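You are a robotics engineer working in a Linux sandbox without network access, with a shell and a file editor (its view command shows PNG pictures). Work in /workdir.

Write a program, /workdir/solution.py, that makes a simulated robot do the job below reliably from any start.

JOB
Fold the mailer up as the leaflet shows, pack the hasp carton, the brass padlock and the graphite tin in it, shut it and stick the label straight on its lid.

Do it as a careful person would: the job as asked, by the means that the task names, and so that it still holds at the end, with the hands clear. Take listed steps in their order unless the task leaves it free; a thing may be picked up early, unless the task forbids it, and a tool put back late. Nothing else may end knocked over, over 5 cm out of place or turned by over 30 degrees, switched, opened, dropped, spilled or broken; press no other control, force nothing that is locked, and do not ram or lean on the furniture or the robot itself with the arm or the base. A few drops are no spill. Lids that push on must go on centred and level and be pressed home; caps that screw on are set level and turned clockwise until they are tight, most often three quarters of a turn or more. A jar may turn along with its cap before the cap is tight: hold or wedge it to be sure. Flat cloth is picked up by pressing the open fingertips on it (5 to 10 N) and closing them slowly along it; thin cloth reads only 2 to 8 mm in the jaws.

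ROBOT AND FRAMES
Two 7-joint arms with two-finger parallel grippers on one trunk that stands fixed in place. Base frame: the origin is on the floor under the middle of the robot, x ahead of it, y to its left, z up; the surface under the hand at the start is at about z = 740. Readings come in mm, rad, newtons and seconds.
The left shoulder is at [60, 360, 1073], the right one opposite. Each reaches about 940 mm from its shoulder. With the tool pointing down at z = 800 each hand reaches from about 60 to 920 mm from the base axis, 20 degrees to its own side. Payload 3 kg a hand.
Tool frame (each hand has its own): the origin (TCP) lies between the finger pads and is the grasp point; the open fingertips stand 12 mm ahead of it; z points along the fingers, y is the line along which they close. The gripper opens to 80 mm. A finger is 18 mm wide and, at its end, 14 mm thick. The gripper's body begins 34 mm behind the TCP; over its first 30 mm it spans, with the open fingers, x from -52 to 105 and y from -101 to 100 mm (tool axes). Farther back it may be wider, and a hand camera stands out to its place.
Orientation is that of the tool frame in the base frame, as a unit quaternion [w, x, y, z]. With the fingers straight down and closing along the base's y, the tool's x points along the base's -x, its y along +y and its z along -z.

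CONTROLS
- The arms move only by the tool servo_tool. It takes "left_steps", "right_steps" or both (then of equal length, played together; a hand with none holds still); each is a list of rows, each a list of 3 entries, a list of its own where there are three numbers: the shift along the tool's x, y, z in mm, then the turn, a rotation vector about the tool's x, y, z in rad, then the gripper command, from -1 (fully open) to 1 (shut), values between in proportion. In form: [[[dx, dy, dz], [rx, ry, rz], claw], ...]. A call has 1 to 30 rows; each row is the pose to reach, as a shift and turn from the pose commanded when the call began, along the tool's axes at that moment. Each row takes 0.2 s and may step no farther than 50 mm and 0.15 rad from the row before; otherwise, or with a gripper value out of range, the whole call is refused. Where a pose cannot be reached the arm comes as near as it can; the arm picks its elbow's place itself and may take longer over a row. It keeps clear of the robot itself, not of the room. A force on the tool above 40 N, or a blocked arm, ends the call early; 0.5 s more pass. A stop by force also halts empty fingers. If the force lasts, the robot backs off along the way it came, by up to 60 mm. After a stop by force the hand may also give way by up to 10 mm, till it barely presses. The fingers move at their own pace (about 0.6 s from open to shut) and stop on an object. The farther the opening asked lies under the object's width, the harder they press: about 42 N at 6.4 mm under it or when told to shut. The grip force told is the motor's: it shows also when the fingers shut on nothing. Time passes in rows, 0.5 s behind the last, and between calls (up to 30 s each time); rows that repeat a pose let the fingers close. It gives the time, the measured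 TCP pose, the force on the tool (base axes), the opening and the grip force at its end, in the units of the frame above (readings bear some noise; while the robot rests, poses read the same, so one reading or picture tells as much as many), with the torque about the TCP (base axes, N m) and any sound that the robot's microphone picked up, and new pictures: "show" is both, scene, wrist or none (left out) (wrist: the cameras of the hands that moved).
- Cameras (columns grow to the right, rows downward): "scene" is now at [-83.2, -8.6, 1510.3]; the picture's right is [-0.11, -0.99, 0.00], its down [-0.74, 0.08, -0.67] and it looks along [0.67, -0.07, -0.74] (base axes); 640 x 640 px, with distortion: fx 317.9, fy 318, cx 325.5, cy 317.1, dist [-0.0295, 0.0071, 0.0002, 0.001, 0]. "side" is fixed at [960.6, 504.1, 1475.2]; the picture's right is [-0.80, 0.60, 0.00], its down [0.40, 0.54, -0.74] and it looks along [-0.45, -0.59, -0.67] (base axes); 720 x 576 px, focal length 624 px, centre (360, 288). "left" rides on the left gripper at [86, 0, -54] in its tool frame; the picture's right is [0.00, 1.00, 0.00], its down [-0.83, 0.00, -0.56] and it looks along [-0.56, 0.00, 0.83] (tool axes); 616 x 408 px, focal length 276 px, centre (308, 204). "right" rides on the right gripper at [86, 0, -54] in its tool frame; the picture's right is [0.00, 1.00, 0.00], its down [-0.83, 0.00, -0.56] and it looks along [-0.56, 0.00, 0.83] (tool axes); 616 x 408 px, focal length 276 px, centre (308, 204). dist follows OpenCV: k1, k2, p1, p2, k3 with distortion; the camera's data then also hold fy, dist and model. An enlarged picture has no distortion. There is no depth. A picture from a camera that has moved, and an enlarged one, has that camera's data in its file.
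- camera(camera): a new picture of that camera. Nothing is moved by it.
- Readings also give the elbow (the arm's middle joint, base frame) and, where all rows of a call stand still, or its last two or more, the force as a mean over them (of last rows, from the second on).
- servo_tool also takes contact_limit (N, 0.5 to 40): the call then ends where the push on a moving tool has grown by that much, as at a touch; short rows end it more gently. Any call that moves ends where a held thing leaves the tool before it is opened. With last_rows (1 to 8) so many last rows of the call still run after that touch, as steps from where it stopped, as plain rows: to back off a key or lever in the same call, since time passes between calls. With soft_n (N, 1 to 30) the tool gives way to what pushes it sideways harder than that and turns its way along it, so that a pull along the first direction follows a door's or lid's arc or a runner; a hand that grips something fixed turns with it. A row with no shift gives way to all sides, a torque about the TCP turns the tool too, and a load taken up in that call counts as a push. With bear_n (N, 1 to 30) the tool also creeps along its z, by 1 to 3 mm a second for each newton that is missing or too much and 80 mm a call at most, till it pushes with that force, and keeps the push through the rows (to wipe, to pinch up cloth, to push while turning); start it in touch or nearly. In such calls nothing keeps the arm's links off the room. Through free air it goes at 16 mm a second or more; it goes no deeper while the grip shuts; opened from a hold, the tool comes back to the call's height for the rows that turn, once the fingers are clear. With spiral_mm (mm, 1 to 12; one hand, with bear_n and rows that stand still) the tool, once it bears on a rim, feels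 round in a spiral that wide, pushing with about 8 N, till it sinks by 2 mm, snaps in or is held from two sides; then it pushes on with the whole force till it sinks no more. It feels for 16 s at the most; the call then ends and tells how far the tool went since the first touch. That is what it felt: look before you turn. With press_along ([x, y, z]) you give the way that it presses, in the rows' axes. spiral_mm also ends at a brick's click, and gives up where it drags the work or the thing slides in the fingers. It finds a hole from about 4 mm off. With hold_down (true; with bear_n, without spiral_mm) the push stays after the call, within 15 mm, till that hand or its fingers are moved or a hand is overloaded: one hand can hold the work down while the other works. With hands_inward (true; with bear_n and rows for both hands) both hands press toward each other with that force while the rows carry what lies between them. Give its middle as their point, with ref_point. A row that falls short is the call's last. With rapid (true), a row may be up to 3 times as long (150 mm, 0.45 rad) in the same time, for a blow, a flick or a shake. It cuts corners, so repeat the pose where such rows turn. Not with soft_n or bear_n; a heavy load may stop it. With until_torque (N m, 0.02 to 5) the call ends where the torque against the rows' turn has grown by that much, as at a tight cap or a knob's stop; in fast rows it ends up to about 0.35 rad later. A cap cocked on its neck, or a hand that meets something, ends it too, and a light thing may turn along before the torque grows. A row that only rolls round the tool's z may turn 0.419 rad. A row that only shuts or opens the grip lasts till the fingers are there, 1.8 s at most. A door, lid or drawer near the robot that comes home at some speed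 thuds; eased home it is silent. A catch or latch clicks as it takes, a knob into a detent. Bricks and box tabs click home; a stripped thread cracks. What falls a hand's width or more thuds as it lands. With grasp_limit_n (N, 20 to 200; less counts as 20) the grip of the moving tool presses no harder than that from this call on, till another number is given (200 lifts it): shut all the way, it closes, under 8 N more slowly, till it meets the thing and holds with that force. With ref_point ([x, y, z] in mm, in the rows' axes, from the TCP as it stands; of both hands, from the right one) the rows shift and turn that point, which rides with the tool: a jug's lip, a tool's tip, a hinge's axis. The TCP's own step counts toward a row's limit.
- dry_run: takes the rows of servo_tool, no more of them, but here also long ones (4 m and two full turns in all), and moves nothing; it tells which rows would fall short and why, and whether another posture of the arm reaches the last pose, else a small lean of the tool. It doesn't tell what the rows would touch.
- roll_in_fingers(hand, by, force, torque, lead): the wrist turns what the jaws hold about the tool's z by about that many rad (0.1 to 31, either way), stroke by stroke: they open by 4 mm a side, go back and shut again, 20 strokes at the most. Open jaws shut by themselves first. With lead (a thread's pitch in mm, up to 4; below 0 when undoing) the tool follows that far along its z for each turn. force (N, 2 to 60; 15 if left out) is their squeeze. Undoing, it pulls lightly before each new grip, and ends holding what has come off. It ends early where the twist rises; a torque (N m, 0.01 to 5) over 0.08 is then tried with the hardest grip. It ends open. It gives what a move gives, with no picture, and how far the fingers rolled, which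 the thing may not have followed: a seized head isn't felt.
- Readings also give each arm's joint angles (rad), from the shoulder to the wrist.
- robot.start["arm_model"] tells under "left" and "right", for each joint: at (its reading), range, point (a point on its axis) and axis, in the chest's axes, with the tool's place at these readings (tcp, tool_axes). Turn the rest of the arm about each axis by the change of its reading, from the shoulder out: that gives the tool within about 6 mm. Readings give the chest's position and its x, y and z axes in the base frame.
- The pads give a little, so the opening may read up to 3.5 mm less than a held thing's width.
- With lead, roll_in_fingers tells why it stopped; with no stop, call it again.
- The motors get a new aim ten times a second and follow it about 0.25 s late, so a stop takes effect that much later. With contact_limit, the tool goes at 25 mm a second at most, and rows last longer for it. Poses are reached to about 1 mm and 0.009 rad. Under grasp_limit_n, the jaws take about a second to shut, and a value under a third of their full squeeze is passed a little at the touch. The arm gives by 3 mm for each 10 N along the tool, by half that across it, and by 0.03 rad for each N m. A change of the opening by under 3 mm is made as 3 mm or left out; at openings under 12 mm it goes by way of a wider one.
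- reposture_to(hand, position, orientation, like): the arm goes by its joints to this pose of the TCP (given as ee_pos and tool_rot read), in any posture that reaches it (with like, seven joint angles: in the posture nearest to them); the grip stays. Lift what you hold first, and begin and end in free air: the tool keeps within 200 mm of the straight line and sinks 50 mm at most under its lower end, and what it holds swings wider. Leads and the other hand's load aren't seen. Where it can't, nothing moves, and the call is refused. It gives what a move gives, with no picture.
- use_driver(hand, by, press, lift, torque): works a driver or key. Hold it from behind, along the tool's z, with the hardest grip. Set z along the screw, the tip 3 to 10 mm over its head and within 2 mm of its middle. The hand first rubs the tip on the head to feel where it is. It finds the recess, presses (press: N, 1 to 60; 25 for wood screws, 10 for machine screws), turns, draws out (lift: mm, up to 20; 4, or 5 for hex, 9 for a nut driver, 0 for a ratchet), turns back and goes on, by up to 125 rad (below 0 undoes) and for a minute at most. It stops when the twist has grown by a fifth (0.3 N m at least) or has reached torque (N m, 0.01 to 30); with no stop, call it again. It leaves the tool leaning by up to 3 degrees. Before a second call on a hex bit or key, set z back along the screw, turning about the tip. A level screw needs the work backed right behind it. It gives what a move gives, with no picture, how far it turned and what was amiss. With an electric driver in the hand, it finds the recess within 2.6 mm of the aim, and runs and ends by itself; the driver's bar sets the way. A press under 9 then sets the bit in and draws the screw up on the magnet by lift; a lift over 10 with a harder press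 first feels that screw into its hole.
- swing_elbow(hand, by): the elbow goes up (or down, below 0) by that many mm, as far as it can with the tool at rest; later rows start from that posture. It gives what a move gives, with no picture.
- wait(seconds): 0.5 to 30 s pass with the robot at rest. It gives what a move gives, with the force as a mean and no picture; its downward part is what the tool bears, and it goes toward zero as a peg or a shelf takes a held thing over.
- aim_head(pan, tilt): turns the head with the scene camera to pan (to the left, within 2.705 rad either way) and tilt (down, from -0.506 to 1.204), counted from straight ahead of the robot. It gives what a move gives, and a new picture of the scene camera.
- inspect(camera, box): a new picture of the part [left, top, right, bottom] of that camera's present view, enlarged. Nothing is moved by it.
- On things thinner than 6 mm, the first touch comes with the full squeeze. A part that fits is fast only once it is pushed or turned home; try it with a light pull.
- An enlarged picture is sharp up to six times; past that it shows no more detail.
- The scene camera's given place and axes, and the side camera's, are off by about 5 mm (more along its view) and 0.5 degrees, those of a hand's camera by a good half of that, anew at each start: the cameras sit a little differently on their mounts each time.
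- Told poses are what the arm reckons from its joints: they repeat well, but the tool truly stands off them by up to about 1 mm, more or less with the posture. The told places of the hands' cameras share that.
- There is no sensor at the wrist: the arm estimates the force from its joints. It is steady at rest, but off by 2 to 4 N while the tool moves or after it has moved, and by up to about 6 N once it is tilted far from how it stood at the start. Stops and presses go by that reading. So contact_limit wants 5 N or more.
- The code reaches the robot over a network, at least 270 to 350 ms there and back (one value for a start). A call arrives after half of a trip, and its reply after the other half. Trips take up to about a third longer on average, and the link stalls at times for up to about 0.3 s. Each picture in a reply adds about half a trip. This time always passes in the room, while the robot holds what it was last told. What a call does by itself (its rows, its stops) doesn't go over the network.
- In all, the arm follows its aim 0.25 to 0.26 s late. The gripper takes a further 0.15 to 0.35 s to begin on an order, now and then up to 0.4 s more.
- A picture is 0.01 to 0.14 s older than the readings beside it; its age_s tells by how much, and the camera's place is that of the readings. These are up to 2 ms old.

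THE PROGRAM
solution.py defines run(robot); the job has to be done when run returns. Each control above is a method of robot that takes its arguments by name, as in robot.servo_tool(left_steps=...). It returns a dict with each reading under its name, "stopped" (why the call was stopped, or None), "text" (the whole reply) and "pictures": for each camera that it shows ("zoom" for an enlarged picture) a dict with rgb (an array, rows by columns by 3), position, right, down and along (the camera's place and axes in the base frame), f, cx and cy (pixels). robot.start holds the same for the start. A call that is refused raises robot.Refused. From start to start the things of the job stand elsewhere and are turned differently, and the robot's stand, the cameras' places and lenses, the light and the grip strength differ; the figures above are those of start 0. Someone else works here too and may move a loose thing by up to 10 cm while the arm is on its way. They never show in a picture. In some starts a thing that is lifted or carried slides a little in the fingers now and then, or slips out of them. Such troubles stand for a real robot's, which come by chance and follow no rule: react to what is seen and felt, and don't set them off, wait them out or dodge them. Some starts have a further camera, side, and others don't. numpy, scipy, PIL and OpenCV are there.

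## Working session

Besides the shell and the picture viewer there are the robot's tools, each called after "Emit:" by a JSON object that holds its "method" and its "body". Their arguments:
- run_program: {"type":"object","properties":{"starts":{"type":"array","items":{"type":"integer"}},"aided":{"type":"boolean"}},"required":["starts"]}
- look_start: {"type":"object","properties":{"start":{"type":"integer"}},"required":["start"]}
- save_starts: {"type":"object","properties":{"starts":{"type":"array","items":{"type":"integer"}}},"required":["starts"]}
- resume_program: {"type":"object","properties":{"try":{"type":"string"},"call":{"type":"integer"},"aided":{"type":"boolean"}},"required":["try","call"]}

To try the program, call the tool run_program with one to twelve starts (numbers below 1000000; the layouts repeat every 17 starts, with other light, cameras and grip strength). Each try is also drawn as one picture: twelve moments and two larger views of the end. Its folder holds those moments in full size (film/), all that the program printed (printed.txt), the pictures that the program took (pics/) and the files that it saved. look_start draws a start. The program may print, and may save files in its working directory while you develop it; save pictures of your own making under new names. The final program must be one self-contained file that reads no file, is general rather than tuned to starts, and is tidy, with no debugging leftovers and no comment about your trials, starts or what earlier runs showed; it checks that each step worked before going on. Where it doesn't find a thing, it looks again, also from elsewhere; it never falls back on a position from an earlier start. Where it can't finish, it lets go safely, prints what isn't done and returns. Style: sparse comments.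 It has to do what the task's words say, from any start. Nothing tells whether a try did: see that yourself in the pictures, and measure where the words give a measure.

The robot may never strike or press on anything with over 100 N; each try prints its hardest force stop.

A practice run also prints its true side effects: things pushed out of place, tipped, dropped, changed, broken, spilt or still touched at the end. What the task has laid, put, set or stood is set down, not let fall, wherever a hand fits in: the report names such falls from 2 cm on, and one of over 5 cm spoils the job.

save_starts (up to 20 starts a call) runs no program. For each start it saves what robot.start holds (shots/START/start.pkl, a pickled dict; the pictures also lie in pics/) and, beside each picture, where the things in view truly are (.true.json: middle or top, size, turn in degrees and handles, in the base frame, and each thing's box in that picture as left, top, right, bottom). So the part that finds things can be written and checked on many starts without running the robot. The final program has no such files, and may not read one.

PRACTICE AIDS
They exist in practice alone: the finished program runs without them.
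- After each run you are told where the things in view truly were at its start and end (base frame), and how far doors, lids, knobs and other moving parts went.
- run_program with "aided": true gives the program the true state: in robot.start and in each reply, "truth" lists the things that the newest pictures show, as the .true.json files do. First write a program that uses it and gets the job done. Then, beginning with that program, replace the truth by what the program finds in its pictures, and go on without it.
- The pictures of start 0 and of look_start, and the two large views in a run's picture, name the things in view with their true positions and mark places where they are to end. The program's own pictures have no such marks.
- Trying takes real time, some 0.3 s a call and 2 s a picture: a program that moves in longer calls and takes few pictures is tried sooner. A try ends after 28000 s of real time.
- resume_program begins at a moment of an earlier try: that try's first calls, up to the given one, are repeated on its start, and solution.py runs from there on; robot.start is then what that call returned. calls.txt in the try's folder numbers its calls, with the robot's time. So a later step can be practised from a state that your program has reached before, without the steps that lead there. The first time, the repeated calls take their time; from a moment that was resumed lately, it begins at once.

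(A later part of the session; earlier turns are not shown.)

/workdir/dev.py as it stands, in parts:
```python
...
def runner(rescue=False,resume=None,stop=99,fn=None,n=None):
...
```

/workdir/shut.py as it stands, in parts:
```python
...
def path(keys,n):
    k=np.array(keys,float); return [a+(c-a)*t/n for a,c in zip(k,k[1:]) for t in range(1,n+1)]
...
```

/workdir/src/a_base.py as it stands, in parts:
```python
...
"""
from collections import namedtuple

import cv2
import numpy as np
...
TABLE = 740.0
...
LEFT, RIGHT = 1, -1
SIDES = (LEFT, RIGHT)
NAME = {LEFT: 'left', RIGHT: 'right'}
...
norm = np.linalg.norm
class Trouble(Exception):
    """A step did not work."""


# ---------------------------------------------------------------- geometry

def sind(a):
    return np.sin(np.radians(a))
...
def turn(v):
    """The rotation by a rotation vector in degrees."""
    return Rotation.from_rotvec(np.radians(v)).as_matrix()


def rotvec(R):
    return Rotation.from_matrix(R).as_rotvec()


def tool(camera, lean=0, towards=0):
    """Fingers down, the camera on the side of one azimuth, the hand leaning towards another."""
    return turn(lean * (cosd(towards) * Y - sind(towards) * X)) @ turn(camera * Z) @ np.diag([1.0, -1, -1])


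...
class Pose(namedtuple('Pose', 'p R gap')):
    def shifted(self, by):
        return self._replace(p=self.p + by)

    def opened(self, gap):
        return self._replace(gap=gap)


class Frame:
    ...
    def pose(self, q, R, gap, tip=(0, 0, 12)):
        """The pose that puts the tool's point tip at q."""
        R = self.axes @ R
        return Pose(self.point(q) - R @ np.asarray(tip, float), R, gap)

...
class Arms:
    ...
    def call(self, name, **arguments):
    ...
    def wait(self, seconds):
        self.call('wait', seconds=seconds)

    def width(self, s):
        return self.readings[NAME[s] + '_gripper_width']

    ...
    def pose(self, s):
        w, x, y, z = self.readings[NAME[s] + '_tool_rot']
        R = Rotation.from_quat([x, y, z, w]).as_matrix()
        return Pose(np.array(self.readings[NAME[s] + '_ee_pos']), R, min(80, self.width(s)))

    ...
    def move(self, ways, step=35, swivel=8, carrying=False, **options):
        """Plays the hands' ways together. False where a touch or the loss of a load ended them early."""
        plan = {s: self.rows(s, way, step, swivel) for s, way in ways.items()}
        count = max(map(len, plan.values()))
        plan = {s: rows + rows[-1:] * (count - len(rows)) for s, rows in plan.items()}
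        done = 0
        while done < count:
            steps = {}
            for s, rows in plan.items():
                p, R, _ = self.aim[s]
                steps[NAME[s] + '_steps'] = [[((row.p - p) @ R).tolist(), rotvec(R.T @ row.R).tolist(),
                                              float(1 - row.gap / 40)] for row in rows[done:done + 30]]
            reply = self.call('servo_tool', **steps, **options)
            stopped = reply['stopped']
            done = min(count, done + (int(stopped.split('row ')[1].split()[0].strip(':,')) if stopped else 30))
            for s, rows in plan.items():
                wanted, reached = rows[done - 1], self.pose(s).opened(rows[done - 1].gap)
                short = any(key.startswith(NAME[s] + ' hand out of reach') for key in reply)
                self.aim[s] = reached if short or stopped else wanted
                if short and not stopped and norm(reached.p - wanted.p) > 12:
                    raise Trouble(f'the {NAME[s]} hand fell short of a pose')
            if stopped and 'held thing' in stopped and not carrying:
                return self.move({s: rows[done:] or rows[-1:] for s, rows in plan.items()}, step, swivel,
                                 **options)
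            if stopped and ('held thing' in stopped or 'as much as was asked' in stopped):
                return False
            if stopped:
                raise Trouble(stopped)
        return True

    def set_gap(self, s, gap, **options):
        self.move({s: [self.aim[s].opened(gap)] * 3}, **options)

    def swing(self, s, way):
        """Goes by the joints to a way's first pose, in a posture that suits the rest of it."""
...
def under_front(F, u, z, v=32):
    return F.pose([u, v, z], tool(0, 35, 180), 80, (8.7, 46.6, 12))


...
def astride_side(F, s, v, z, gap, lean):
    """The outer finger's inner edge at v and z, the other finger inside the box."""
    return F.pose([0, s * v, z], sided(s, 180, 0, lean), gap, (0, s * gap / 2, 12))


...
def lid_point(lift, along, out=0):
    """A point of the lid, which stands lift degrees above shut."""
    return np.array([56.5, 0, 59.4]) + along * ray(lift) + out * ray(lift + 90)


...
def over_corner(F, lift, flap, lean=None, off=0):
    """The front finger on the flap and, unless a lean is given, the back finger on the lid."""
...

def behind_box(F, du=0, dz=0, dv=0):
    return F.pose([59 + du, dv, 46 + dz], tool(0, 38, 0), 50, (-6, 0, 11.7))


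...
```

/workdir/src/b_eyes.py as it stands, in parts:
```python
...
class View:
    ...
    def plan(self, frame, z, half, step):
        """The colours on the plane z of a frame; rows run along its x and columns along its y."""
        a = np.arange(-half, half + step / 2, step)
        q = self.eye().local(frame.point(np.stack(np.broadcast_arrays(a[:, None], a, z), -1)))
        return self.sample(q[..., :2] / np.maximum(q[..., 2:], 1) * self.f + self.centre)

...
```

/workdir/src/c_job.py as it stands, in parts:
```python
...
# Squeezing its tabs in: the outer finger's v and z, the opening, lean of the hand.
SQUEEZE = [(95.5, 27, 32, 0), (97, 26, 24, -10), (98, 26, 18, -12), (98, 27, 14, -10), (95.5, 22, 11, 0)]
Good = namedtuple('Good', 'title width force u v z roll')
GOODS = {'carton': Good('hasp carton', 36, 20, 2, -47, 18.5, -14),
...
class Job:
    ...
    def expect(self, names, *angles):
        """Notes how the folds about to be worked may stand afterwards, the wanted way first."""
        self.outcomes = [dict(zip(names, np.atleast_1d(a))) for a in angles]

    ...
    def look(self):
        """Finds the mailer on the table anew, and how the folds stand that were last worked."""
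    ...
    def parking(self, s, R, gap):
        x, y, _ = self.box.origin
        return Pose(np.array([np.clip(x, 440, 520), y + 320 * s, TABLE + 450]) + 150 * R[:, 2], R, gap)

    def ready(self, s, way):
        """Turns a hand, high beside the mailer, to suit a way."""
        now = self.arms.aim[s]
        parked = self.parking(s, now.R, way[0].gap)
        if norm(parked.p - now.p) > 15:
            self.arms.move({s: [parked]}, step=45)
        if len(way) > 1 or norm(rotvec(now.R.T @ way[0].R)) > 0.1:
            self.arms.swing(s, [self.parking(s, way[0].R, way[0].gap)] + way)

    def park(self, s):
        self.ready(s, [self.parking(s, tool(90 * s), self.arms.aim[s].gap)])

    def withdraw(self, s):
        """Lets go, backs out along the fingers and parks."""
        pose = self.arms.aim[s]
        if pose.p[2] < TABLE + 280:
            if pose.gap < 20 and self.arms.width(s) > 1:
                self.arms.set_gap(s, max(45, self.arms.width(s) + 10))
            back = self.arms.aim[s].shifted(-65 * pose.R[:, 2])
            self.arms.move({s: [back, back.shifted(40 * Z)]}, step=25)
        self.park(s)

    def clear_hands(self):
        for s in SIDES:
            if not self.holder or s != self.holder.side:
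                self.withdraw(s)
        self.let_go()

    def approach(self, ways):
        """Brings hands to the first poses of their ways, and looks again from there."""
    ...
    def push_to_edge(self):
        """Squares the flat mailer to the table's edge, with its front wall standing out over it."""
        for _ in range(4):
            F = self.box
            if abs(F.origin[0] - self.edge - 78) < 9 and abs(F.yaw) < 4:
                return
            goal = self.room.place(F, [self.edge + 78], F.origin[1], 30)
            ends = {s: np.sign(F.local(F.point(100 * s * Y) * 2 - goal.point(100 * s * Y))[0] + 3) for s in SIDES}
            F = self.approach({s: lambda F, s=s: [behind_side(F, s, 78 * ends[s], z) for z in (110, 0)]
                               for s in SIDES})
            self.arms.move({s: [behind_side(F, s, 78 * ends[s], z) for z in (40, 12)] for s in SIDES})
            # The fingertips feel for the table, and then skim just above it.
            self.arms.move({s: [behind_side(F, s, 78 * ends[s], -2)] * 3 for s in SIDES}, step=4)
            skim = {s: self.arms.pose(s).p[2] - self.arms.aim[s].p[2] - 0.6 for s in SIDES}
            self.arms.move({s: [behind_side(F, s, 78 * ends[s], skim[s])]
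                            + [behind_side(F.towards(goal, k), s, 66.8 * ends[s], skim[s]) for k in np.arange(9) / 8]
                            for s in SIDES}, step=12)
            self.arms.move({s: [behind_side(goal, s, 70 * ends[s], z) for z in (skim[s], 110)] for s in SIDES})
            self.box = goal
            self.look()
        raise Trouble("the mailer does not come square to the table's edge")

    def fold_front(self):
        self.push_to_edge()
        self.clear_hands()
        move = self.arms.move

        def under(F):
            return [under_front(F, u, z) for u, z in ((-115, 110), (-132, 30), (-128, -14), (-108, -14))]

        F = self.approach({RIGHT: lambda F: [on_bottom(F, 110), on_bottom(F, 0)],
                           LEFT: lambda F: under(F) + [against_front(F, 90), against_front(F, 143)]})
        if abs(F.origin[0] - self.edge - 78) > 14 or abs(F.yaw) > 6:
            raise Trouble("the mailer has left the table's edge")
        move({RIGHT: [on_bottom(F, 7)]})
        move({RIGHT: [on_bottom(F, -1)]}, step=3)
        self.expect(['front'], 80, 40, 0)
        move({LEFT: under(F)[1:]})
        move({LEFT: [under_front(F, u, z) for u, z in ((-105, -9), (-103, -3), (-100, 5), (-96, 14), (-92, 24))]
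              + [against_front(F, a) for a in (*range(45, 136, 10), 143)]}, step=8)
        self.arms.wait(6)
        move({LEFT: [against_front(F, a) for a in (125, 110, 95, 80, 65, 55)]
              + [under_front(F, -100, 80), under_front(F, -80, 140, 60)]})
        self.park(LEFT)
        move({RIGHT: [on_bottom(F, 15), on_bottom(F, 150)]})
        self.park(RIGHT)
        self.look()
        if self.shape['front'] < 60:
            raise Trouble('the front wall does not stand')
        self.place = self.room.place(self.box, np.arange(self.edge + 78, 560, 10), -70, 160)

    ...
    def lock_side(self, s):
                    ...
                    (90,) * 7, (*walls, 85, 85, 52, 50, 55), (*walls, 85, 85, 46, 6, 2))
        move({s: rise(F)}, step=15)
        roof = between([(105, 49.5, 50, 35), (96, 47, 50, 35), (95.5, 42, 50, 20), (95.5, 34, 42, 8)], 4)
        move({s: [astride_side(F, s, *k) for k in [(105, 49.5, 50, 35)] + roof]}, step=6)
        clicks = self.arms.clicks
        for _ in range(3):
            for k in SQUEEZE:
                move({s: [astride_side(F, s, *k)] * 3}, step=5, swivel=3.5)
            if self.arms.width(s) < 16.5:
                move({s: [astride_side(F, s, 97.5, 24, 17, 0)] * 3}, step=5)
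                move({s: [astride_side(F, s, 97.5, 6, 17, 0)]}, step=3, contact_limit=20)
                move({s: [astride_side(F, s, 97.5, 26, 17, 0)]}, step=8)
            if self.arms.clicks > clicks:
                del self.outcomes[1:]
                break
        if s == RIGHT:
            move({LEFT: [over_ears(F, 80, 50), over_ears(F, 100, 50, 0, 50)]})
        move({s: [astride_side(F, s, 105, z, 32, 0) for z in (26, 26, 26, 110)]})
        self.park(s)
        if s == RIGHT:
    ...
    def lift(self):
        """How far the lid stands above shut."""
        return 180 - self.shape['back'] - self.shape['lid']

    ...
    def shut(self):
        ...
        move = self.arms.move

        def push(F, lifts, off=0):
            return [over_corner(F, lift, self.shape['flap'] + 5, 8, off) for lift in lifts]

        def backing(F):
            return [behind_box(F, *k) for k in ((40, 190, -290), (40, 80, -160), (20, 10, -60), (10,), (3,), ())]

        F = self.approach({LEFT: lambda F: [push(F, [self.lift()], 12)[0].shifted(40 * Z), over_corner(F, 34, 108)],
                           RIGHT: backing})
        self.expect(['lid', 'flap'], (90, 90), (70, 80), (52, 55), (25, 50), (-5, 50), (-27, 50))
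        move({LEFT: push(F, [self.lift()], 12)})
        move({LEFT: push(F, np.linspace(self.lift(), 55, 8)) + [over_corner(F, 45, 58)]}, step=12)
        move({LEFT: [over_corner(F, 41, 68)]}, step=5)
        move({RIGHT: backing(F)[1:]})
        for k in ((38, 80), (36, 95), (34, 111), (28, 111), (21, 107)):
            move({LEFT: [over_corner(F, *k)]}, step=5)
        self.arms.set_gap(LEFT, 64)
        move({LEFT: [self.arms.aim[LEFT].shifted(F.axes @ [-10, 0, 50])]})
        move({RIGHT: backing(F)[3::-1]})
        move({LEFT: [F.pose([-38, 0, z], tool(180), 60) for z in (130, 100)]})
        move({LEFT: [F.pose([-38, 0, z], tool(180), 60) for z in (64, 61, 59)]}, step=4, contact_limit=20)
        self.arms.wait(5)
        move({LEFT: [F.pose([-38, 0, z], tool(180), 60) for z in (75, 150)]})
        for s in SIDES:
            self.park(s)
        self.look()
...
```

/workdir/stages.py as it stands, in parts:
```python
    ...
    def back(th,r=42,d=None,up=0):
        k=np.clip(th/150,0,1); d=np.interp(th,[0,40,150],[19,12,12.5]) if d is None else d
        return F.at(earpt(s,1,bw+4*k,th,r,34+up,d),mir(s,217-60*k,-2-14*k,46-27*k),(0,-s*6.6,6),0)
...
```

```bash
cd /workdir && cp -r src src_071 && python3 - <<'E'
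import re
a=open('src/a_base.py').read(); c=open('src/c_job.py').read()
def rep(s,o,n):
    assert s.count(o)==1,(s.count(o),o); return s.replace(o,n)
a=rep(a,'from collections import namedtuple\n','import re\nfrom collections import namedtuple\n')
a=rep(a,'''    """A step did not work."""
''','''    """A step did not work."""


class OutOfReach(Trouble):
    """A hand fell short of a pose."""
''')
i=a.index("        done = 0\n        while done < count:"); j=a.index("    def set_gap")
a=a[:i]+'''        done = 0
        while done < count:
            steps = {}
            for s, rows in plan.items():
                p, R, _ = self.aim[s]
                steps[NAME[s] + '_steps'] = [[((row.p - p) @ R).tolist(), rotvec(R.T @ row.R).tolist(),
                                              float(1 - row.gap / 40)] for row in rows[done:done + 30]]
            reply = self.call('servo_tool', **steps, **options)
            stopped = reply['stopped']
            short = {s: why for s in plan for key, why in reply.items() if key.startswith(NAME[s] + ' hand out of')}
            last = re.search(r'row (\\d+)', ' '.join([stopped or '', *short.values()]))
            done = min(count, done + (int(last[1]) if last else 30))
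            for s, rows in plan.items():
                self.aim[s] = self.pose(s).opened(rows[done - 1].gap) if stopped or s in short else rows[done - 1]
            if stopped and ('as much as was asked' in stopped or carrying and 'held thing' in stopped):
                return False
            if stopped and 'held thing' not in stopped:
                raise Trouble(stopped)
            for s in short:
                if norm(self.aim[s].p - plan[s][done - 1].p) > 12:
                    raise OutOfReach(f'the {NAME[s]} hand fell short of a pose')
            if stopped or short and done < count:
                rest = {s: rows[done:] or rows[-1:] for s, rows in plan.items()}
                return self.move(rest, min(49, step + 13), swivel, carrying, **options)
        return True

'''+a[j:]
a=rep(a,"tool(0, 35, 180), 80, (8.7, 46.6, 12))","tool(0, 33, 180), 80, (8.7, 46.6, 12))")
a=rep(a,'''def behind_box(F''','''def on_lid(F, lift, lean):
    """The back finger on the lid."""
    R = turn(lean * Y) @ tool(90)
    return F.pose(lid_point(lift, 76, 1.5), R, 40, (0, np.sign(R[0, 1]) * 20, 12))


def behind_box(F''')
c=rep(c,"(98, 27, 14, -10), (95.5, 22, 11, 0)]","(98, 27, 14, -10), (94.3, 25, 8, 0)]")
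c=rep(c,'''        if norm(parked.p - now.p) > 15:
            self.arms.move({s: [parked]}, step=45)
        if len(way) > 1 or norm(rotvec(now.R.T @ way[0].R)) > 0.1:
            self.arms.swing(s, [self.parking(s, way[0].R, way[0].gap)] + way)
''','''        try:
            if norm(parked.p - now.p) > 15:
                self.arms.move({s: [parked]}, step=45)
            if len(way) == 1 and norm(rotvec(now.R.T @ way[0].R)) < 0.1:
                return
        except OutOfReach:
            if self.arms.aim[s].p[2] < TABLE + 200:
                raise
        self.arms.swing(s, [self.parking(s, way[0].R, way[0].gap)] + way)
''')
c=rep(c,'''            self.arms.move({s: [back, back.shifted(40 * Z)]}, step=25)
''','''            with suppress(OutOfReach):
                self.arms.move({s: [back, back.shifted(40 * Z)]}, step=25)
''')
a=rep(a,'from collections import namedtuple\n','from collections import namedtuple\nfrom contextlib import suppress\n')
c=rep(c,"Good = namedtuple('Good'","SETBACK = 84  # from the table's edge to the mailer's middle while the front wall is folded\nGood = namedtuple('Good'")
c=rep(c,"abs(F.origin[0] - self.edge - 78) < 9 and","abs(F.origin[0] - self.edge - SETBACK) < 6 and")
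c=rep(c,"[self.edge + 78], F.origin[1], 30)","[self.edge + SETBACK], F.origin[1], 30)")
c=rep(c,"abs(F.origin[0] - self.edge - 78) > 14","abs(F.origin[0] - self.edge - SETBACK) > 9")
c=rep(c,"((-115, 110), (-132, 30), (-128, -14), (-108, -14))","((-115, 110), (-130, 30), (-126, -14), (-108, -14))")
c=rep(c,'''            if self.arms.width(s) < 16.5:
''','''            if self.arms.width(s) < 16.5:
                # Pinched, the tabs stand over their slots and the fingers drag them in; the palm seats them.
                move({s: [astride_side(F, s, 94.3, 18, 8, 0)]}, step=2, contact_limit=20)
''')
i=c.index("        self.arms.set_gap(LEFT, 64)\n"); j=c.index("        for s in SIDES:\n            self.park(s)\n        self.look()\n        if self.lift() > 5")
c=c[:i]+'''        move({LEFT: [on_lid(F, 16, -20), on_lid(F, 11, -12)]}, step=4, contact_limit=20)
        move({RIGHT: backing(F)[3::-1]})
        move({LEFT: [on_lid(F, 5, -3), on_lid(F, -2, 1)]}, step=3, contact_limit=15)
        self.arms.wait(5)
        move({LEFT: [on_lid(F, 8, 0), on_lid(F, 70, 0).shifted(F.axes @ [-70, 0, 70])]})
'''+c[j:]
c=rep(c,"((40, 190, -290), (40, 80, -160)","((-10, 190, -270), (30, 80, -160)")
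c=rep(c,'''        F = self.approach({LEFT: lambda F: [push(F, [self.lift()], 12)[0].shifted(40 * Z), over_corner(F, 34, 108)],
                           RIGHT: backing})
        self.expect(['lid', 'flap'], (90, 90), (70, 80), (52, 55), (25, 50), (-5, 50), (-27, 50))
        move({LEFT: push(F, [self.lift()], 12)})
        move({LEFT: push(F, np.linspace(self.lift(), 55, 8)) + [over_corner(F, 45, 58)]}, step=12)
''','''        start = max(self.lift(), 58)
        F = self.approach({LEFT: lambda F: [push(F, [start], 12)[0].shifted(40 * Z), over_corner(F, 34, 108)],
                           RIGHT: backing})
        self.expect(['lid', 'flap'], (90, 90), (72, 100), (52, 62), (35, 60), (10, 50), (-27, 50))
        move({LEFT: push(F, [start], 12)})
        move({LEFT: push(F, np.linspace(start, 55, 8)) + [over_corner(F, 45, 58)]}, step=12)
''')
open('src/a_base.py','w').write(a); open('src/c_job.py','w').write(c)
E
./build; grep -n '78' src/c_job.py | cut -c1-140
```

```text
7:                      (15, 62, 60, -3, 78), (6, 80, 70, -4, 74), (1, 98, 78, -5, 70), (0, 115, 86, -5, 65),
227:            F = self.approach({s: lambda F, s=s: [behind_side(F, s, 78 * ends[s], z) for z in (110, 0)]
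229:            self.arms.move({s: [behind_side(F, s, 78 * ends[s], z) for z in (40, 12)] for s in SIDES})
231:            self.arms.move({s: [behind_side(F, s, 78 * ends[s], -2)] * 3 for s in SIDES}, step=4)
233:            self.arms.move({s: [behind_side(F, s, 78 * ends[s], skim[s])]
268:        self.place = self.room.place(self.box, np.arange(self.edge + 78, 560, 10), -70, 160)
291:        self.arms.move(both(between([keys[-1], (0, 78, 60, 0, 80)], 10)), step=49)
```

```bash
cd /workdir && python3 - <<'E'
c=open('src/c_job.py').read()
c=c.replace("move({LEFT: [on_lid(F, 8, 0), on_lid(F, 70, 0).shifted(F.axes @ [-70, 0, 70])]})","move({LEFT: [on_lid(F, 8, 0), F.pose([-40, 0, 200], tool(90), 40)]})")
c=c.replace("np.arange(self.edge + 78, 560, 10)","np.arange(self.edge + SETBACK, 560, 10)")
open('src/c_job.py','w').write(c)
E
./build; time python3 fake.py 12 10 16 1 13 7; grep -i 'shut\|front:' tmp/fake.txt; cat > solution.py <<'E'
import sys; sys.path.insert(0,'/workdir')
import dev
run=dev.runner()
E
```

```text
12 from [ 456. -176.] -29 edge [ 372. -176.] 60 place [ 492. -116.] 40 t791 reach 0.01 approach:892 feeder 6.8 take_label:1322 wall 31.2 take_label:1320
10 from [ 574. -125.] 29 edge [ 526. -125.] 41 place [526. -75.] 74 t797 reach 0.28 crease_flap:1155 feeder 6.8 take_label:1322 wall 223.09 take_label:1320
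16 from [541. -78.] 9 edge [518. -88.] 46 place [518. -88.] 46 t789 reach 0.28 crease_flap:1155 feeder 6.8 take_label:1322 wall 336.5 take_label:1320
1 from [511.  39.] 23 edge [468.  19.] 45 place [488. -31.] 47 t795 reach 0.15 crease_flap:1155 feeder 6.8 take_label:1322 wall 95.1 take_label:1320
13 from [498. -19.] 12 edge [468.   1.] 42 place [488.   1.] 42 t792 reach 0.1 crease_flap:1155 feeder 5.59 fold_wing:1244 wall 168.65 take_label:1320
7 from [ 540. -132.] -10 edge [ 469. -132.] 63 place [ 469. -102.] 40 t792 reach 0.15 ready:858 feeder 6.8 take_label:1322 wall 324.26 take_label:1320
push_to_edge:969 < fold_front:982 feeder=14@7
push_to_edge:971 < fold_front:982 feeder=14@7 table=-2@10 box=7@13
push_to_edge:973 < fold_front:982 feeder=11@13 table=-1@10 box=-2@10
push_to_edge:976 < fold_front:982 table=-1@10 box=-2@1
fold_front:993 table=5@10 box=4@12
fold_front:994 table=-3@10 box=-1@12
fold_front:996 box=3@1
fold_front:997 box=-4@10
shut:1275 box=-14@12
shut:1277 box=-10@10
shut:1279 box=4@10
shut:1280 box=6@10
shut:1281 box=-16@10
shut:1282 box=3@10
real	0m23.752s
user	0m46.451s
sys	0m0.194s
```

Emit:
{"method": "run_program", "body": {"starts": [17,18,20,22,24,25,28,29,30,31,32,33], "aided": true}}

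```text
start 17: the program ran to its end; ended at 872 s after 459 calls; force stops 0; side effects: none; picture: runs/073_start17/film.png
truly, at the start (base frame, mm): mailer middle [459.0, -24.0, 741.0], turned -71.0 degrees; hasp carton middle [544.0, 293.0, 757.0], turned -84.0 degrees; mailer inside top [462.0, -23.0, 743.0], turned -71.0 degrees; brass padlock middle [475.0, 290.0, 757.0], turned -3.0 degrees; graphite tin middle [616.0, 297.0, 757.0], turned -87.0 degrees; label middle [560.0, -371.0, 816.0], turned -105.0 degrees; order board middle [544.0, 293.0, 744.0], turned -87.0 degrees; mailer right back ear middle [576.0, -105.0, 741.0], turned to 0.0 degrees (shut 90.0, open 0.0); mailer right inner wall middle [519.0, -200.0, 741.0], turned to 0.0 degrees (shut 90.0, open 0.0); mailer left lid wing middle [586.0, 129.0, 741.0], turned to 0.0 degrees (shut 90.0, open 0.0); mailer right wall top middle [509.0, -170.0, 741.0], turned to 0.0 degrees (shut 90.0, open 0.0); mailer left back ear middle [501.0, 112.0, 741.0], turned to 0.0 degrees (shut 90.0, open 0.0); mailer left inner wall middle [398.0, 152.0, 741.0], turned to 0.0 degrees (shut 90.0, open 0.0); label feeder middle [616.0, -386.0, 777.0], turned -105.0 degrees; mailer right lid wing middle [653.0, -66.0, 741.0], turned to 0.0 degrees (shut 90.0, open 0.0); mailer right outer wall middle [499.0, -140.0, 741.0], turned to -0.0 degrees (shut 90.0, open 0.0)
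truly, at the end (base frame, mm): mailer middle [493.0, -79.0, 741.0], turned -90.0 degrees; hasp carton middle [492.0, -127.0, 751.0], turned -1.0 degrees; mailer inside top [497.0, -79.0, 743.0], turned -90.0 degrees; brass padlock middle [483.0, -33.0, 751.0], turned 90.0 degrees; graphite tin middle [495.0, -83.0, 751.0], turned -87.0 degrees; label middle [494.0, -100.0, 799.0], turned -89.0 degrees; label feeder middle [616.0, -386.0, 777.0], turned -106.0 degrees; order board middle [544.0, 293.0, 744.0], turned -87.0 degrees; mailer left wall top middle [493.0, 11.0, 800.0], turned to 89.1 degrees (shut 90.0, open 0.0); mailer right wall top middle [493.0, -169.0, 800.0], turned to 88.9 degrees (shut 90.0, open 0.0); mailer left outer wall middle [493.0, 15.0, 771.0], turned to 89.5 degrees (shut 90.0, open 0.0); mailer right outer wall middle [493.0, -173.0, 771.0], turned to 89.5 degrees (shut 90.0, open 0.0); mailer left lid wing middle [494.0, 3.0, 776.0], turned to 88.9 degrees (shut 90.0, open 0.0); mailer left inner wall middle [493.0, 7.0, 771.0], turned to 90.2 degrees (shut 90.0, open 0.0); mailer right lid wing middle [493.0, -161.0, 776.0], turned to 88.9 degrees (shut 90.0, open 0.0); mailer left front ear middle [461.0, 11.0, 769.0], turned to 89.5 degrees (shut 90.0, open 0.0)
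truly, parts that move: mailer right back ear turns from 90 (shut) to 0 (open) degrees: 0 at the start, -1 to 146.1 on the way, 89.5 at the end; mailer right inner wall turns from 90 (shut) to 0 (open) degrees: 0 at the start, 0 to 109.3 on the way, 90.4 at the end; mailer left lid wing turns from 90 (shut) to 0 (open) degrees: 0 at the start, 0 to 155.3 on the way, 88.9 at the end; mailer right wall top turns from 90 (shut) to 0 (open) degrees: 0 at the start, 0 to 98.9 on the way, 88.9 at the end; mailer left back ear turns from 90 (shut) to 0 (open) degrees: 0 at the start, -5.9 to 147.7 on the way, 89.5 at the end; mailer left inner wall turns from 90 (shut) to 0 (open) degrees: 0 at the start, 0 to 109.3 on the way, 90.2 at the end; mailer right lid wing turns from 90 (shut) to 0 (open) degrees: 0 at the start, 0 to 149.6 on the way, 88.9 at the end; mailer right outer wall turns from 90 (shut) to 0 (open) degrees: -0 at the start, -0 to 90.4 on the way, 89.5 at the end

start 18: the program ran to its end; ended at 908 s after 452 calls; force stops 0; side effects: none; picture: runs/073_start18/film.png
truly, at the start (base frame, mm): mailer middle [511.0, 39.0, 741.0], turned -67.0 degrees; hasp carton middle [586.0, 331.0, 757.0], turned -91.0 degrees; mailer inside top [515.0, 41.0, 743.0], turned -67.0 degrees; brass padlock middle [516.0, 336.0, 757.0], turned -10.0 degrees; graphite tin middle [658.0, 326.0, 757.0], turned -94.0 degrees; label middle [607.0, -278.0, 816.0], turned -83.0 degrees; order board middle [586.0, 331.0, 744.0], turned -94.0 degrees; label feeder middle [664.0, -271.0, 777.0], turned -83.0 degrees; mailer right inner wall middle [585.0, -132.0, 741.0], turned to 0.0 degrees (shut 90.0, open 0.0); mailer right wall top middle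 [573.0, -103.0, 741.0], turned to 0.0 degrees (shut 90.0, open 0.0); mailer right outer wall middle [560.0, -73.0, 741.0], turned to -0.0 degrees (shut 90.0, open 0.0); mailer right front ear middle [480.0, -99.0, 741.0], turned to -0.0 degrees (shut 90.0, open 0.0); mailer left inner wall middle [438.0, 211.0, 741.0], turned to 0.0 degrees (shut 90.0, open 0.0); mailer right back ear middle [634.0, -33.0, 741.0], turned to 0.0 degrees (shut 90.0, open 0.0); mailer left back ear middle [543.0, 178.0, 741.0], turned to 0.0 degrees (shut 90.0, open 0.0); mailer left lid wing middle [627.0, 201.0, 741.0], turned to 0.0 degrees (shut 90.0, open 0.0)
truly, at the end (base frame, mm): mailer middle [494.0, -39.0, 741.0], turned -90.0 degrees; hasp carton middle [495.0, -87.0, 751.0], turned 0.0 degrees; mailer inside top [498.0, -39.0, 743.0], turned -90.0 degrees; brass padlock middle [485.0, 7.0, 751.0], turned 88.0 degrees; graphite tin middle [496.0, -42.0, 751.0], turned -94.0 degrees; label middle [495.0, -59.0, 799.0], turned -89.0 degrees; order board middle [586.0, 331.0, 744.0], turned -94.0 degrees; label feeder middle [664.0, -271.0, 777.0], turned -83.0 degrees; mailer right wall top middle [493.0, -129.0, 800.0], turned to 88.5 degrees (shut 90.0, open 0.0); mailer left wall top middle [494.0, 51.0, 800.0], turned to 88.7 degrees (shut 90.0, open 0.0); mailer right outer wall middle [493.0, -133.0, 771.0], turned to 89.5 degrees (shut 90.0, open 0.0); mailer left outer wall middle [494.0, 54.0, 771.0], turned to 89.5 degrees (shut 90.0, open 0.0); mailer right lid wing middle [494.0, -122.0, 776.0], turned to 88.9 degrees (shut 90.0, open 0.0); mailer right inner wall middle [493.0, -126.0, 771.0], turned to 90.8 degrees (shut 90.0, open 0.0); mailer right front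 ear middle [461.0, -129.0, 769.0], turned to 89.5 degrees (shut 90.0, open 0.0); mailer right back ear middle [524.0, -130.0, 769.0], turned to 89.5 degrees (shut 90.0, open 0.0)
truly, parts that move: mailer right inner wall turns from 90 (shut) to 0 (open) degrees: 0 at the start, 0 to 107.1 on the way, 90.8 at the end; mailer right wall top turns from 90 (shut) to 0 (open) degrees: 0 at the start, 0 to 99.2 on the way, 88.5 at the end; mailer right outer wall turns from 90 (shut) to 0 (open) degrees: -0 at the start, -0 to 90.4 on the way, 89.5 at the end; mailer right front ear turns from 90 (shut) to 0 (open) degrees: -0 at the start, -3.5 to 143.3 on the way, 89.5 at the end; mailer left inner wall turns from 90 (shut) to 0 (open) degrees: 0 at the start, 0 to 108.9 on the way, 90.6 at the end; mailer right back ear turns from 90 (shut) to 0 (open) degrees: 0 at the start, -1 to 147 on the way, 89.5 at the end; mailer left back ear turns from 90 (shut) to 0 (open) degrees: 0 at the start, -5.5 to 143.8 on the way, 89.5 at the end; mailer left lid wing turns from 90 (shut) to 0 (open) degrees: 0 at the start, -0.4 to 153.6 on the way, 88.9 at the end

start 20: the program ran to its end; ended at 860 s after 449 calls; force stops 0; side effects: none; picture: runs/073_start20/film.png
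truly, at the start (base frame, mm): mailer middle [504.0, -64.0, 741.0], turned -89.0 degrees; hasp carton middle [578.0, 211.0, 757.0], turned -99.0 degrees; mailer inside top [508.0, -64.0, 743.0], turned -89.0 degrees; brass padlock middle [510.0, 227.0, 757.0], turned -18.0 degrees; graphite tin middle [648.0, 196.0, 757.0], turned -102.0 degrees; label middle [571.0, -422.0, 816.0], turned -58.0 degrees; mailer right back ear middle [591.0, -177.0, 741.0], turned to 0.0 degrees (shut 90.0, open 0.0); order board middle [578.0, 211.0, 744.0], turned -102.0 degrees; label feeder middle [620.0, -391.0, 777.0], turned -58.0 degrees; mailer right wall top middle [508.0, -219.0, 741.0], turned to 0.0 degrees (shut 90.0, open 0.0); mailer right inner wall middle [509.0, -251.0, 741.0], turned to 0.0 degrees (shut 90.0, open 0.0); mailer right lid wing middle [677.0, -163.0, 741.0], turned to 0.0 degrees (shut 90.0, open 0.0); mailer right outer wall middle [507.0, -187.0, 741.0], turned to -0.0 degrees (shut 90.0, open 0.0); mailer back wall middle [590.0, -62.0, 741.0], turned to -0.0 degrees (shut 90.0, open 0.0); mailer left inner wall middle [500.0, 122.0, 741.0], turned to 0.0 degrees (shut 90.0, open 0.0); mailer lid middle [674.0, -60.0, 741.0], turned to -0.0 degrees (shut 90.0, open 0.0)
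truly, at the end (base frame, mm): mailer middle [477.0, -99.0, 741.0], turned -89.0 degrees; hasp carton middle [478.0, -146.0, 751.0], turned 1.0 degrees; mailer inside top [481.0, -99.0, 743.0], turned -89.0 degrees; brass padlock middle [465.0, -52.0, 751.0], turned 91.0 degrees; graphite tin middle [482.0, -96.0, 751.0], turned -101.0 degrees; label middle [476.0, -120.0, 799.0], turned -88.0 degrees; label feeder middle [620.0, -391.0, 777.0], turned -58.0 degrees; order board middle [578.0, 211.0, 744.0], turned -102.0 degrees; mailer right wall top middle [478.0, -189.0, 799.0], turned to 90.6 degrees (shut 90.0, open 0.0); mailer left wall top middle [476.0, -9.0, 800.0], turned to 89.0 degrees (shut 90.0, open 0.0); mailer right outer wall middle [478.0, -193.0, 771.0], turned to 89.5 degrees (shut 90.0, open 0.0); mailer left outer wall middle [476.0, -6.0, 771.0], turned to 89.5 degrees (shut 90.0, open 0.0); mailer right lid wing middle [478.0, -181.0, 776.0], turned to 88.9 degrees (shut 90.0, open 0.0); mailer right front ear middle [446.0, -189.0, 769.0], turned to 89.5 degrees (shut 90.0, open 0.0); mailer right inner wall middle [478.0, -185.0, 771.0], turned to 88.7 degrees (shut 90.0, open 0.0); mailer left lid wing middle [477.0, -17.0, 776.0], turned to 88.9 degrees (shut 90.0, open 0.0)
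truly, parts that move: mailer right back ear turns from 90 (shut) to 0 (open) degrees: 0 at the start, -1.3 to 144.5 on the way, 89.5 at the end; mailer right wall top turns from 90 (shut) to 0 (open) degrees: 0 at the start, 0 to 98.5 on the way, 90.6 at the end; mailer right inner wall turns from 90 (shut) to 0 (open) degrees: 0 at the start, 0 to 100.2 on the way, 88.7 at the end; mailer right lid wing turns from 90 (shut) to 0 (open) degrees: 0 at the start, 0 to 150.8 on the way, 88.9 at the end; mailer right outer wall turns from 90 (shut) to 0 (open) degrees: -0 at the start, -0 to 90.4 on the way, 89.5 at the end; mailer back wall turns from 90 (shut) to 0 (open) degrees: -0 at the start, -0.1 to 135.4 on the way, 90.9 at the end; mailer left inner wall turns from 90 (shut) to 0 (open) degrees: 0 at the start, 0 to 109.9 on the way, 90.3 at the end; mailer lid turns from 90 (shut) to 0 (open) degrees: -0 at the start, -55.4 to 91.5 on the way, 91.5 at the end

start 22: the program ran to its end; ended at 866 s after 454 calls; force stops 0; side effects: none; picture: runs/073_start22/film.png
truly, at the start (base frame, mm): mailer middle [451.0, -32.0, 741.0], turned -87.0 degrees; hasp carton middle [542.0, 285.0, 757.0], turned -86.0 degrees; mailer inside top [455.0, -32.0, 743.0], turned -87.0 degrees; brass padlock middle [472.0, 286.0, 757.0], turned -5.0 degrees; graphite tin middle [614.0, 286.0, 757.0], turned -89.0 degrees; label middle [507.0, -338.0, 816.0], turned -109.0 degrees; order board middle [542.0, 285.0, 744.0], turned -89.0 degrees; mailer right back ear middle [542.0, -142.0, 741.0], turned to 0.0 degrees (shut 90.0, open 0.0); mailer right outer wall middle [459.0, -155.0, 741.0], turned to -0.0 degrees (shut 90.0, open 0.0);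 mailer right wall top middle [461.0, -187.0, 741.0], turned to 0.0 degrees (shut 90.0, open 0.0); mailer left inner wall middle [440.0, 154.0, 741.0], turned to 0.0 degrees (shut 90.0, open 0.0); mailer right inner wall middle [463.0, -219.0, 741.0], turned to 0.0 degrees (shut 90.0, open 0.0); mailer right lid wing middle [628.0, -125.0, 741.0], turned to 0.0 degrees (shut 90.0, open 0.0); mailer left wall top middle [442.0, 122.0, 741.0], turned to 0.0 degrees (shut 90.0, open 0.0); mailer back wall middle [537.0, -27.0, 741.0], turned to -0.0 degrees (shut 90.0, open 0.0); mailer right front ear middle [374.0, -152.0, 741.0], turned to -0.0 degrees (shut 90.0, open 0.0)
truly, at the end (base frame, mm): mailer middle [471.0, -44.0, 741.0], turned -90.0 degrees; hasp carton middle [469.0, -93.0, 751.0], turned -1.0 degrees; mailer inside top [475.0, -44.0, 743.0], turned -90.0 degrees; brass padlock middle [459.0, 2.0, 751.0], turned 91.0 degrees; graphite tin middle [473.0, -48.0, 751.0], turned -134.0 degrees; label middle [471.0, -64.0, 799.0], turned -88.0 degrees; label feeder middle [562.0, -356.0, 777.0], turned -109.0 degrees; order board middle [542.0, 285.0, 744.0], turned -89.0 degrees; mailer right wall top middle [471.0, -135.0, 800.0], turned to 88.6 degrees (shut 90.0, open 0.0); mailer left wall top middle [471.0, 46.0, 800.0], turned to 88.1 degrees (shut 90.0, open 0.0); mailer right outer wall middle [471.0, -138.0, 771.0], turned to 89.5 degrees (shut 90.0, open 0.0); mailer left outer wall middle [471.0, 49.0, 771.0], turned to 89.5 degrees (shut 90.0, open 0.0); mailer right lid wing middle [472.0, -127.0, 776.0], turned to 88.9 degrees (shut 90.0, open 0.0); mailer left lid wing middle [471.0, 38.0, 776.0], turned to 88.9 degrees (shut 90.0, open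 0.0); mailer right inner wall middle [471.0, -131.0, 771.0], turned to 90.7 degrees (shut 90.0, open 0.0); mailer left inner wall middle [471.0, 42.0, 771.0], turned to 91.2 degrees (shut 90.0, open 0.0)
truly, parts that move: mailer right back ear turns from 90 (shut) to 0 (open) degrees: 0 at the start, -0.9 to 145.9 on the way, 89.5 at the end; mailer right outer wall turns from 90 (shut) to 0 (open) degrees: -0 at the start, -0 to 90.5 on the way, 89.5 at the end; mailer right wall top turns from 90 (shut) to 0 (open) degrees: 0 at the start, 0 to 98.8 on the way, 88.6 at the end; mailer left inner wall turns from 90 (shut) to 0 (open) degrees: 0 at the start, 0 to 118 on the way, 91.2 at the end; mailer right inner wall turns from 90 (shut) to 0 (open) degrees: 0 at the start, 0 to 110.1 on the way, 90.7 at the end; mailer right lid wing turns from 90 (shut) to 0 (open) degrees: 0 at the start, 0 to 154.8 on the way, 88.9 at the end; mailer left wall top turns from 90 (shut) to 0 (open) degrees: 0 at the start, 0 to 99.3 on the way, 88.1 at the end; mailer back wall turns from 90 (shut) to 0 (open) degrees: -0 at the start, -0.2 to 140.3 on the way, 90.9 at the end

start 24: the program ran to its end; ended at 957 s after 485 calls; force stops 2, the hardest at 40 N; side effects: none; picture: runs/073_start24/film.png
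truly, at the start (base frame, mm): mailer middle [540.0, -132.0, 741.0], turned -100.0 degrees; hasp carton middle [557.0, 204.0, 757.0], turned 65.0 degrees; mailer inside top [544.0, -132.0, 743.0], turned -100.0 degrees; brass padlock middle [618.0, 170.0, 757.0], turned 146.0 degrees; graphite tin middle [494.0, 239.0, 757.0], turned 62.0 degrees; label middle [600.0, -377.0, 816.0], turned -118.0 degrees; mailer right outer wall middle [519.0, -253.0, 741.0], turned to -0.0 degrees (shut 90.0, open 0.0); mailer right wall top middle [514.0, -284.0, 741.0], turned to 0.0 degrees (shut 90.0, open 0.0); mailer right back ear middle [603.0, -259.0, 741.0], turned to 0.0 degrees (shut 90.0, open 0.0); order board middle [557.0, 204.0, 744.0], turned 62.0 degrees; mailer right inner wall middle [508.0, -316.0, 741.0], turned to 0.0 degrees (shut 90.0, open 0.0); mailer right front ear middle [438.0, -231.0, 741.0], turned to -0.0 degrees (shut 90.0, open 0.0); mailer back wall middle [625.0, -146.0, 741.0], turned to -0.0 degrees (shut 90.0, open 0.0); mailer front wall middle [456.0, -117.0, 741.0], turned to 0.0 degrees (shut 90.0, open 0.0); mailer left inner wall middle [572.0, 52.0, 741.0], turned to 0.0 degrees (shut 90.0, open 0.0); mailer right lid wing middle [690.0, -263.0, 741.0], turned to 0.0 degrees (shut 90.0, open 0.0)
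truly, at the end (base frame, mm): mailer middle [481.0, -113.0, 741.0], turned -89.0 degrees; hasp carton middle [479.0, -162.0, 751.0], turned -179.0 degrees; mailer inside top [485.0, -113.0, 743.0], turned -89.0 degrees; brass padlock middle [487.0, -68.0, 751.0], turned -90.0 degrees; graphite tin middle [485.0, -118.0, 751.0], turned 35.0 degrees; label middle [481.0, -133.0, 799.0], turned -89.0 degrees; order board middle [557.0, 204.0, 744.0], turned 62.0 degrees; label feeder middle [651.0, -404.0, 777.0], turned -118.0 degrees; mailer right wall top middle [482.0, -204.0, 800.0], turned to 89.4 degrees (shut 90.0, open 0.0); mailer left wall top middle [480.0, -23.0, 800.0], turned to 88.4 degrees (shut 90.0, open 0.0); mailer right outer wall middle [482.0, -207.0, 771.0], turned to 89.5 degrees (shut 90.0, open 0.0); mailer left outer wall middle [480.0, -20.0, 771.0], turned to 89.5 degrees (shut 90.0, open 0.0); mailer right lid wing middle [482.0, -196.0, 776.0], turned to 88.9 degrees (shut 90.0, open 0.0); mailer right front ear middle [450.0, -204.0, 769.0], turned to 89.5 degrees (shut 90.0, open 0.0); mailer right inner wall middle [481.0, -200.0, 771.0], turned to 89.9 degrees (shut 90.0, open 0.0); mailer left lid wing middle [481.0, -31.0, 776.0], turned to 88.9 degrees (shut 90.0, open 0.0)
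truly, parts that move: mailer right outer wall turns from 90 (shut) to 0 (open) degrees: -0 at the start, -0 to 90.4 on the way, 89.5 at the end; mailer right wall top turns from 90 (shut) to 0 (open) degrees: 0 at the start, 0 to 99 on the way, 89.4 at the end; mailer right back ear turns from 90 (shut) to 0 (open) degrees: 0 at the start, -1 to 144.9 on the way, 89.5 at the end; mailer right inner wall turns from 90 (shut) to 0 (open) degrees: 0 at the start, 0 to 108.8 on the way, 89.9 at the end; mailer right front ear turns from 90 (shut) to 0 (open) degrees: -0 at the start, -3.1 to 147.1 on the way, 89.5 at the end; mailer back wall turns from 90 (shut) to 0 (open) degrees: -0 at the start, -0.2 to 138.9 on the way, 90.9 at the end; mailer front wall turns from 90 (shut) to 0 (open) degrees: 0 at the start, 0 to 136.1 on the way, 89.4 at the end; mailer left inner wall turns from 90 (shut) to 0 (open) degrees: 0 at the start, 0 to 112.9 on the way, 90.8 at the end

start 25: the program ran to its end; ended at 871 s after 452 calls; force stops 0; side effects: none; picture: runs/073_start25/film.png
truly, at the start (base frame, mm): mailer middle [445.0, -55.0, 741.0], turned -78.0 degrees; hasp carton middle [546.0, 239.0, 757.0], turned -88.0 degrees; mailer inside top [449.0, -54.0, 743.0], turned -78.0 degrees; brass padlock middle [476.0, 241.0, 757.0], turned -7.0 degrees; graphite tin middle [618.0, 238.0, 757.0], turned -91.0 degrees; label middle [478.0, -403.0, 816.0], turned -116.0 degrees; order board middle [546.0, 239.0, 744.0], turned -91.0 degrees; mailer right inner wall middle [482.0, -238.0, 741.0], turned to 0.0 degrees (shut 90.0, open 0.0); mailer right wall top middle [476.0, -207.0, 741.0], turned to 0.0 degrees (shut 90.0, open 0.0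); mailer left lid wing middle [591.0, 80.0, 741.0], turned to 0.0 degrees (shut 90.0, open 0.0); mailer right outer wall middle [469.0, -175.0, 741.0], turned to -0.0 degrees (shut 90.0, open 0.0); mailer right back ear middle [550.0, -151.0, 741.0], turned to 0.0 degrees (shut 90.0, open 0.0); mailer left back ear middle [504.0, 74.0, 741.0], turned to 0.0 degrees (shut 90.0, open 0.0); mailer left inner wall middle [407.0, 128.0, 741.0], turned to 0.0 degrees (shut 90.0, open 0.0); mailer left wall top middle [414.0, 97.0, 741.0], turned to 0.0 degrees (shut 90.0, open 0.0); mailer right front ear middle [385.0, -184.0, 741.0], turned to -0.0 degrees (shut 90.0, open 0.0)
truly, at the end (base frame, mm): mailer middle [490.0, -78.0, 741.0], turned -90.0 degrees; hasp carton middle [488.0, -126.0, 751.0], turned 0.0 degrees; mailer inside top [494.0, -78.0, 743.0], turned -90.0 degrees; brass padlock middle [479.0, -32.0, 751.0], turned 90.0 degrees; graphite tin middle [494.0, -82.0, 751.0], turned -117.0 degrees; label middle [490.0, -100.0, 799.0], turned -89.0 degrees; label feeder middle [530.0, -428.0, 777.0], turned -116.0 degrees; order board middle [546.0, 239.0, 744.0], turned -91.0 degrees; mailer left wall top middle [489.0, 12.0, 800.0], turned to 88.2 degrees (shut 90.0, open 0.0); mailer right wall top middle [490.0, -168.0, 800.0], turned to 88.9 degrees (shut 90.0, open 0.0); mailer left outer wall middle [489.0, 15.0, 771.0], turned to 89.5 degrees (shut 90.0, open 0.0); mailer right outer wall middle [490.0, -172.0, 771.0], turned to 89.5 degrees (shut 90.0, open 0.0); mailer left lid wing middle [490.0, 4.0, 776.0], turned to 88.9 degrees (shut 90.0, open 0.0); mailer right lid wing middle [491.0, -160.0, 776.0], turned to 88.9 degrees (shut 90.0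, open 0.0); mailer left inner wall middle [489.0, 8.0, 771.0], turned to 91.1 degrees (shut 90.0, open 0.0); mailer left front ear middle [457.0, 12.0, 769.0], turned to 89.5 degrees (shut 90.0, open 0.0)
truly, parts that move: mailer right inner wall turns from 90 (shut) to 0 (open) degrees: 0 at the start, 0 to 110.2 on the way, 90.4 at the end; mailer right wall top turns from 90 (shut) to 0 (open) degrees: 0 at the start, 0 to 98.7 on the way, 88.9 at the end; mailer left lid wing turns from 90 (shut) to 0 (open) degrees: 0 at the start, -0.3 to 154.5 on the way, 88.9 at the end; mailer right outer wall turns from 90 (shut) to 0 (open) degrees: -0 at the start, -0 to 90.4 on the way, 89.5 at the end; mailer right back ear turns from 90 (shut) to 0 (open) degrees: 0 at the start, -1.1 to 144.7 on the way, 89.5 at the end; mailer left back ear turns from 90 (shut) to 0 (open) degrees: 0 at the start, -4.2 to 147.2 on the way, 89.5 at the end; mailer left inner wall turns from 90 (shut) to 0 (open) degrees: 0 at the start, 0 to 112.3 on the way, 91.1 at the end; mailer left wall top turns from 90 (shut) to 0 (open) degrees: 0 at the start, 0 to 99.5 on the way, 88.2 at the end

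start 28: the program ran to its end; ended at 686 s after 388 calls; force stops 0; side effects: none; picture: runs/073_start28/film.png
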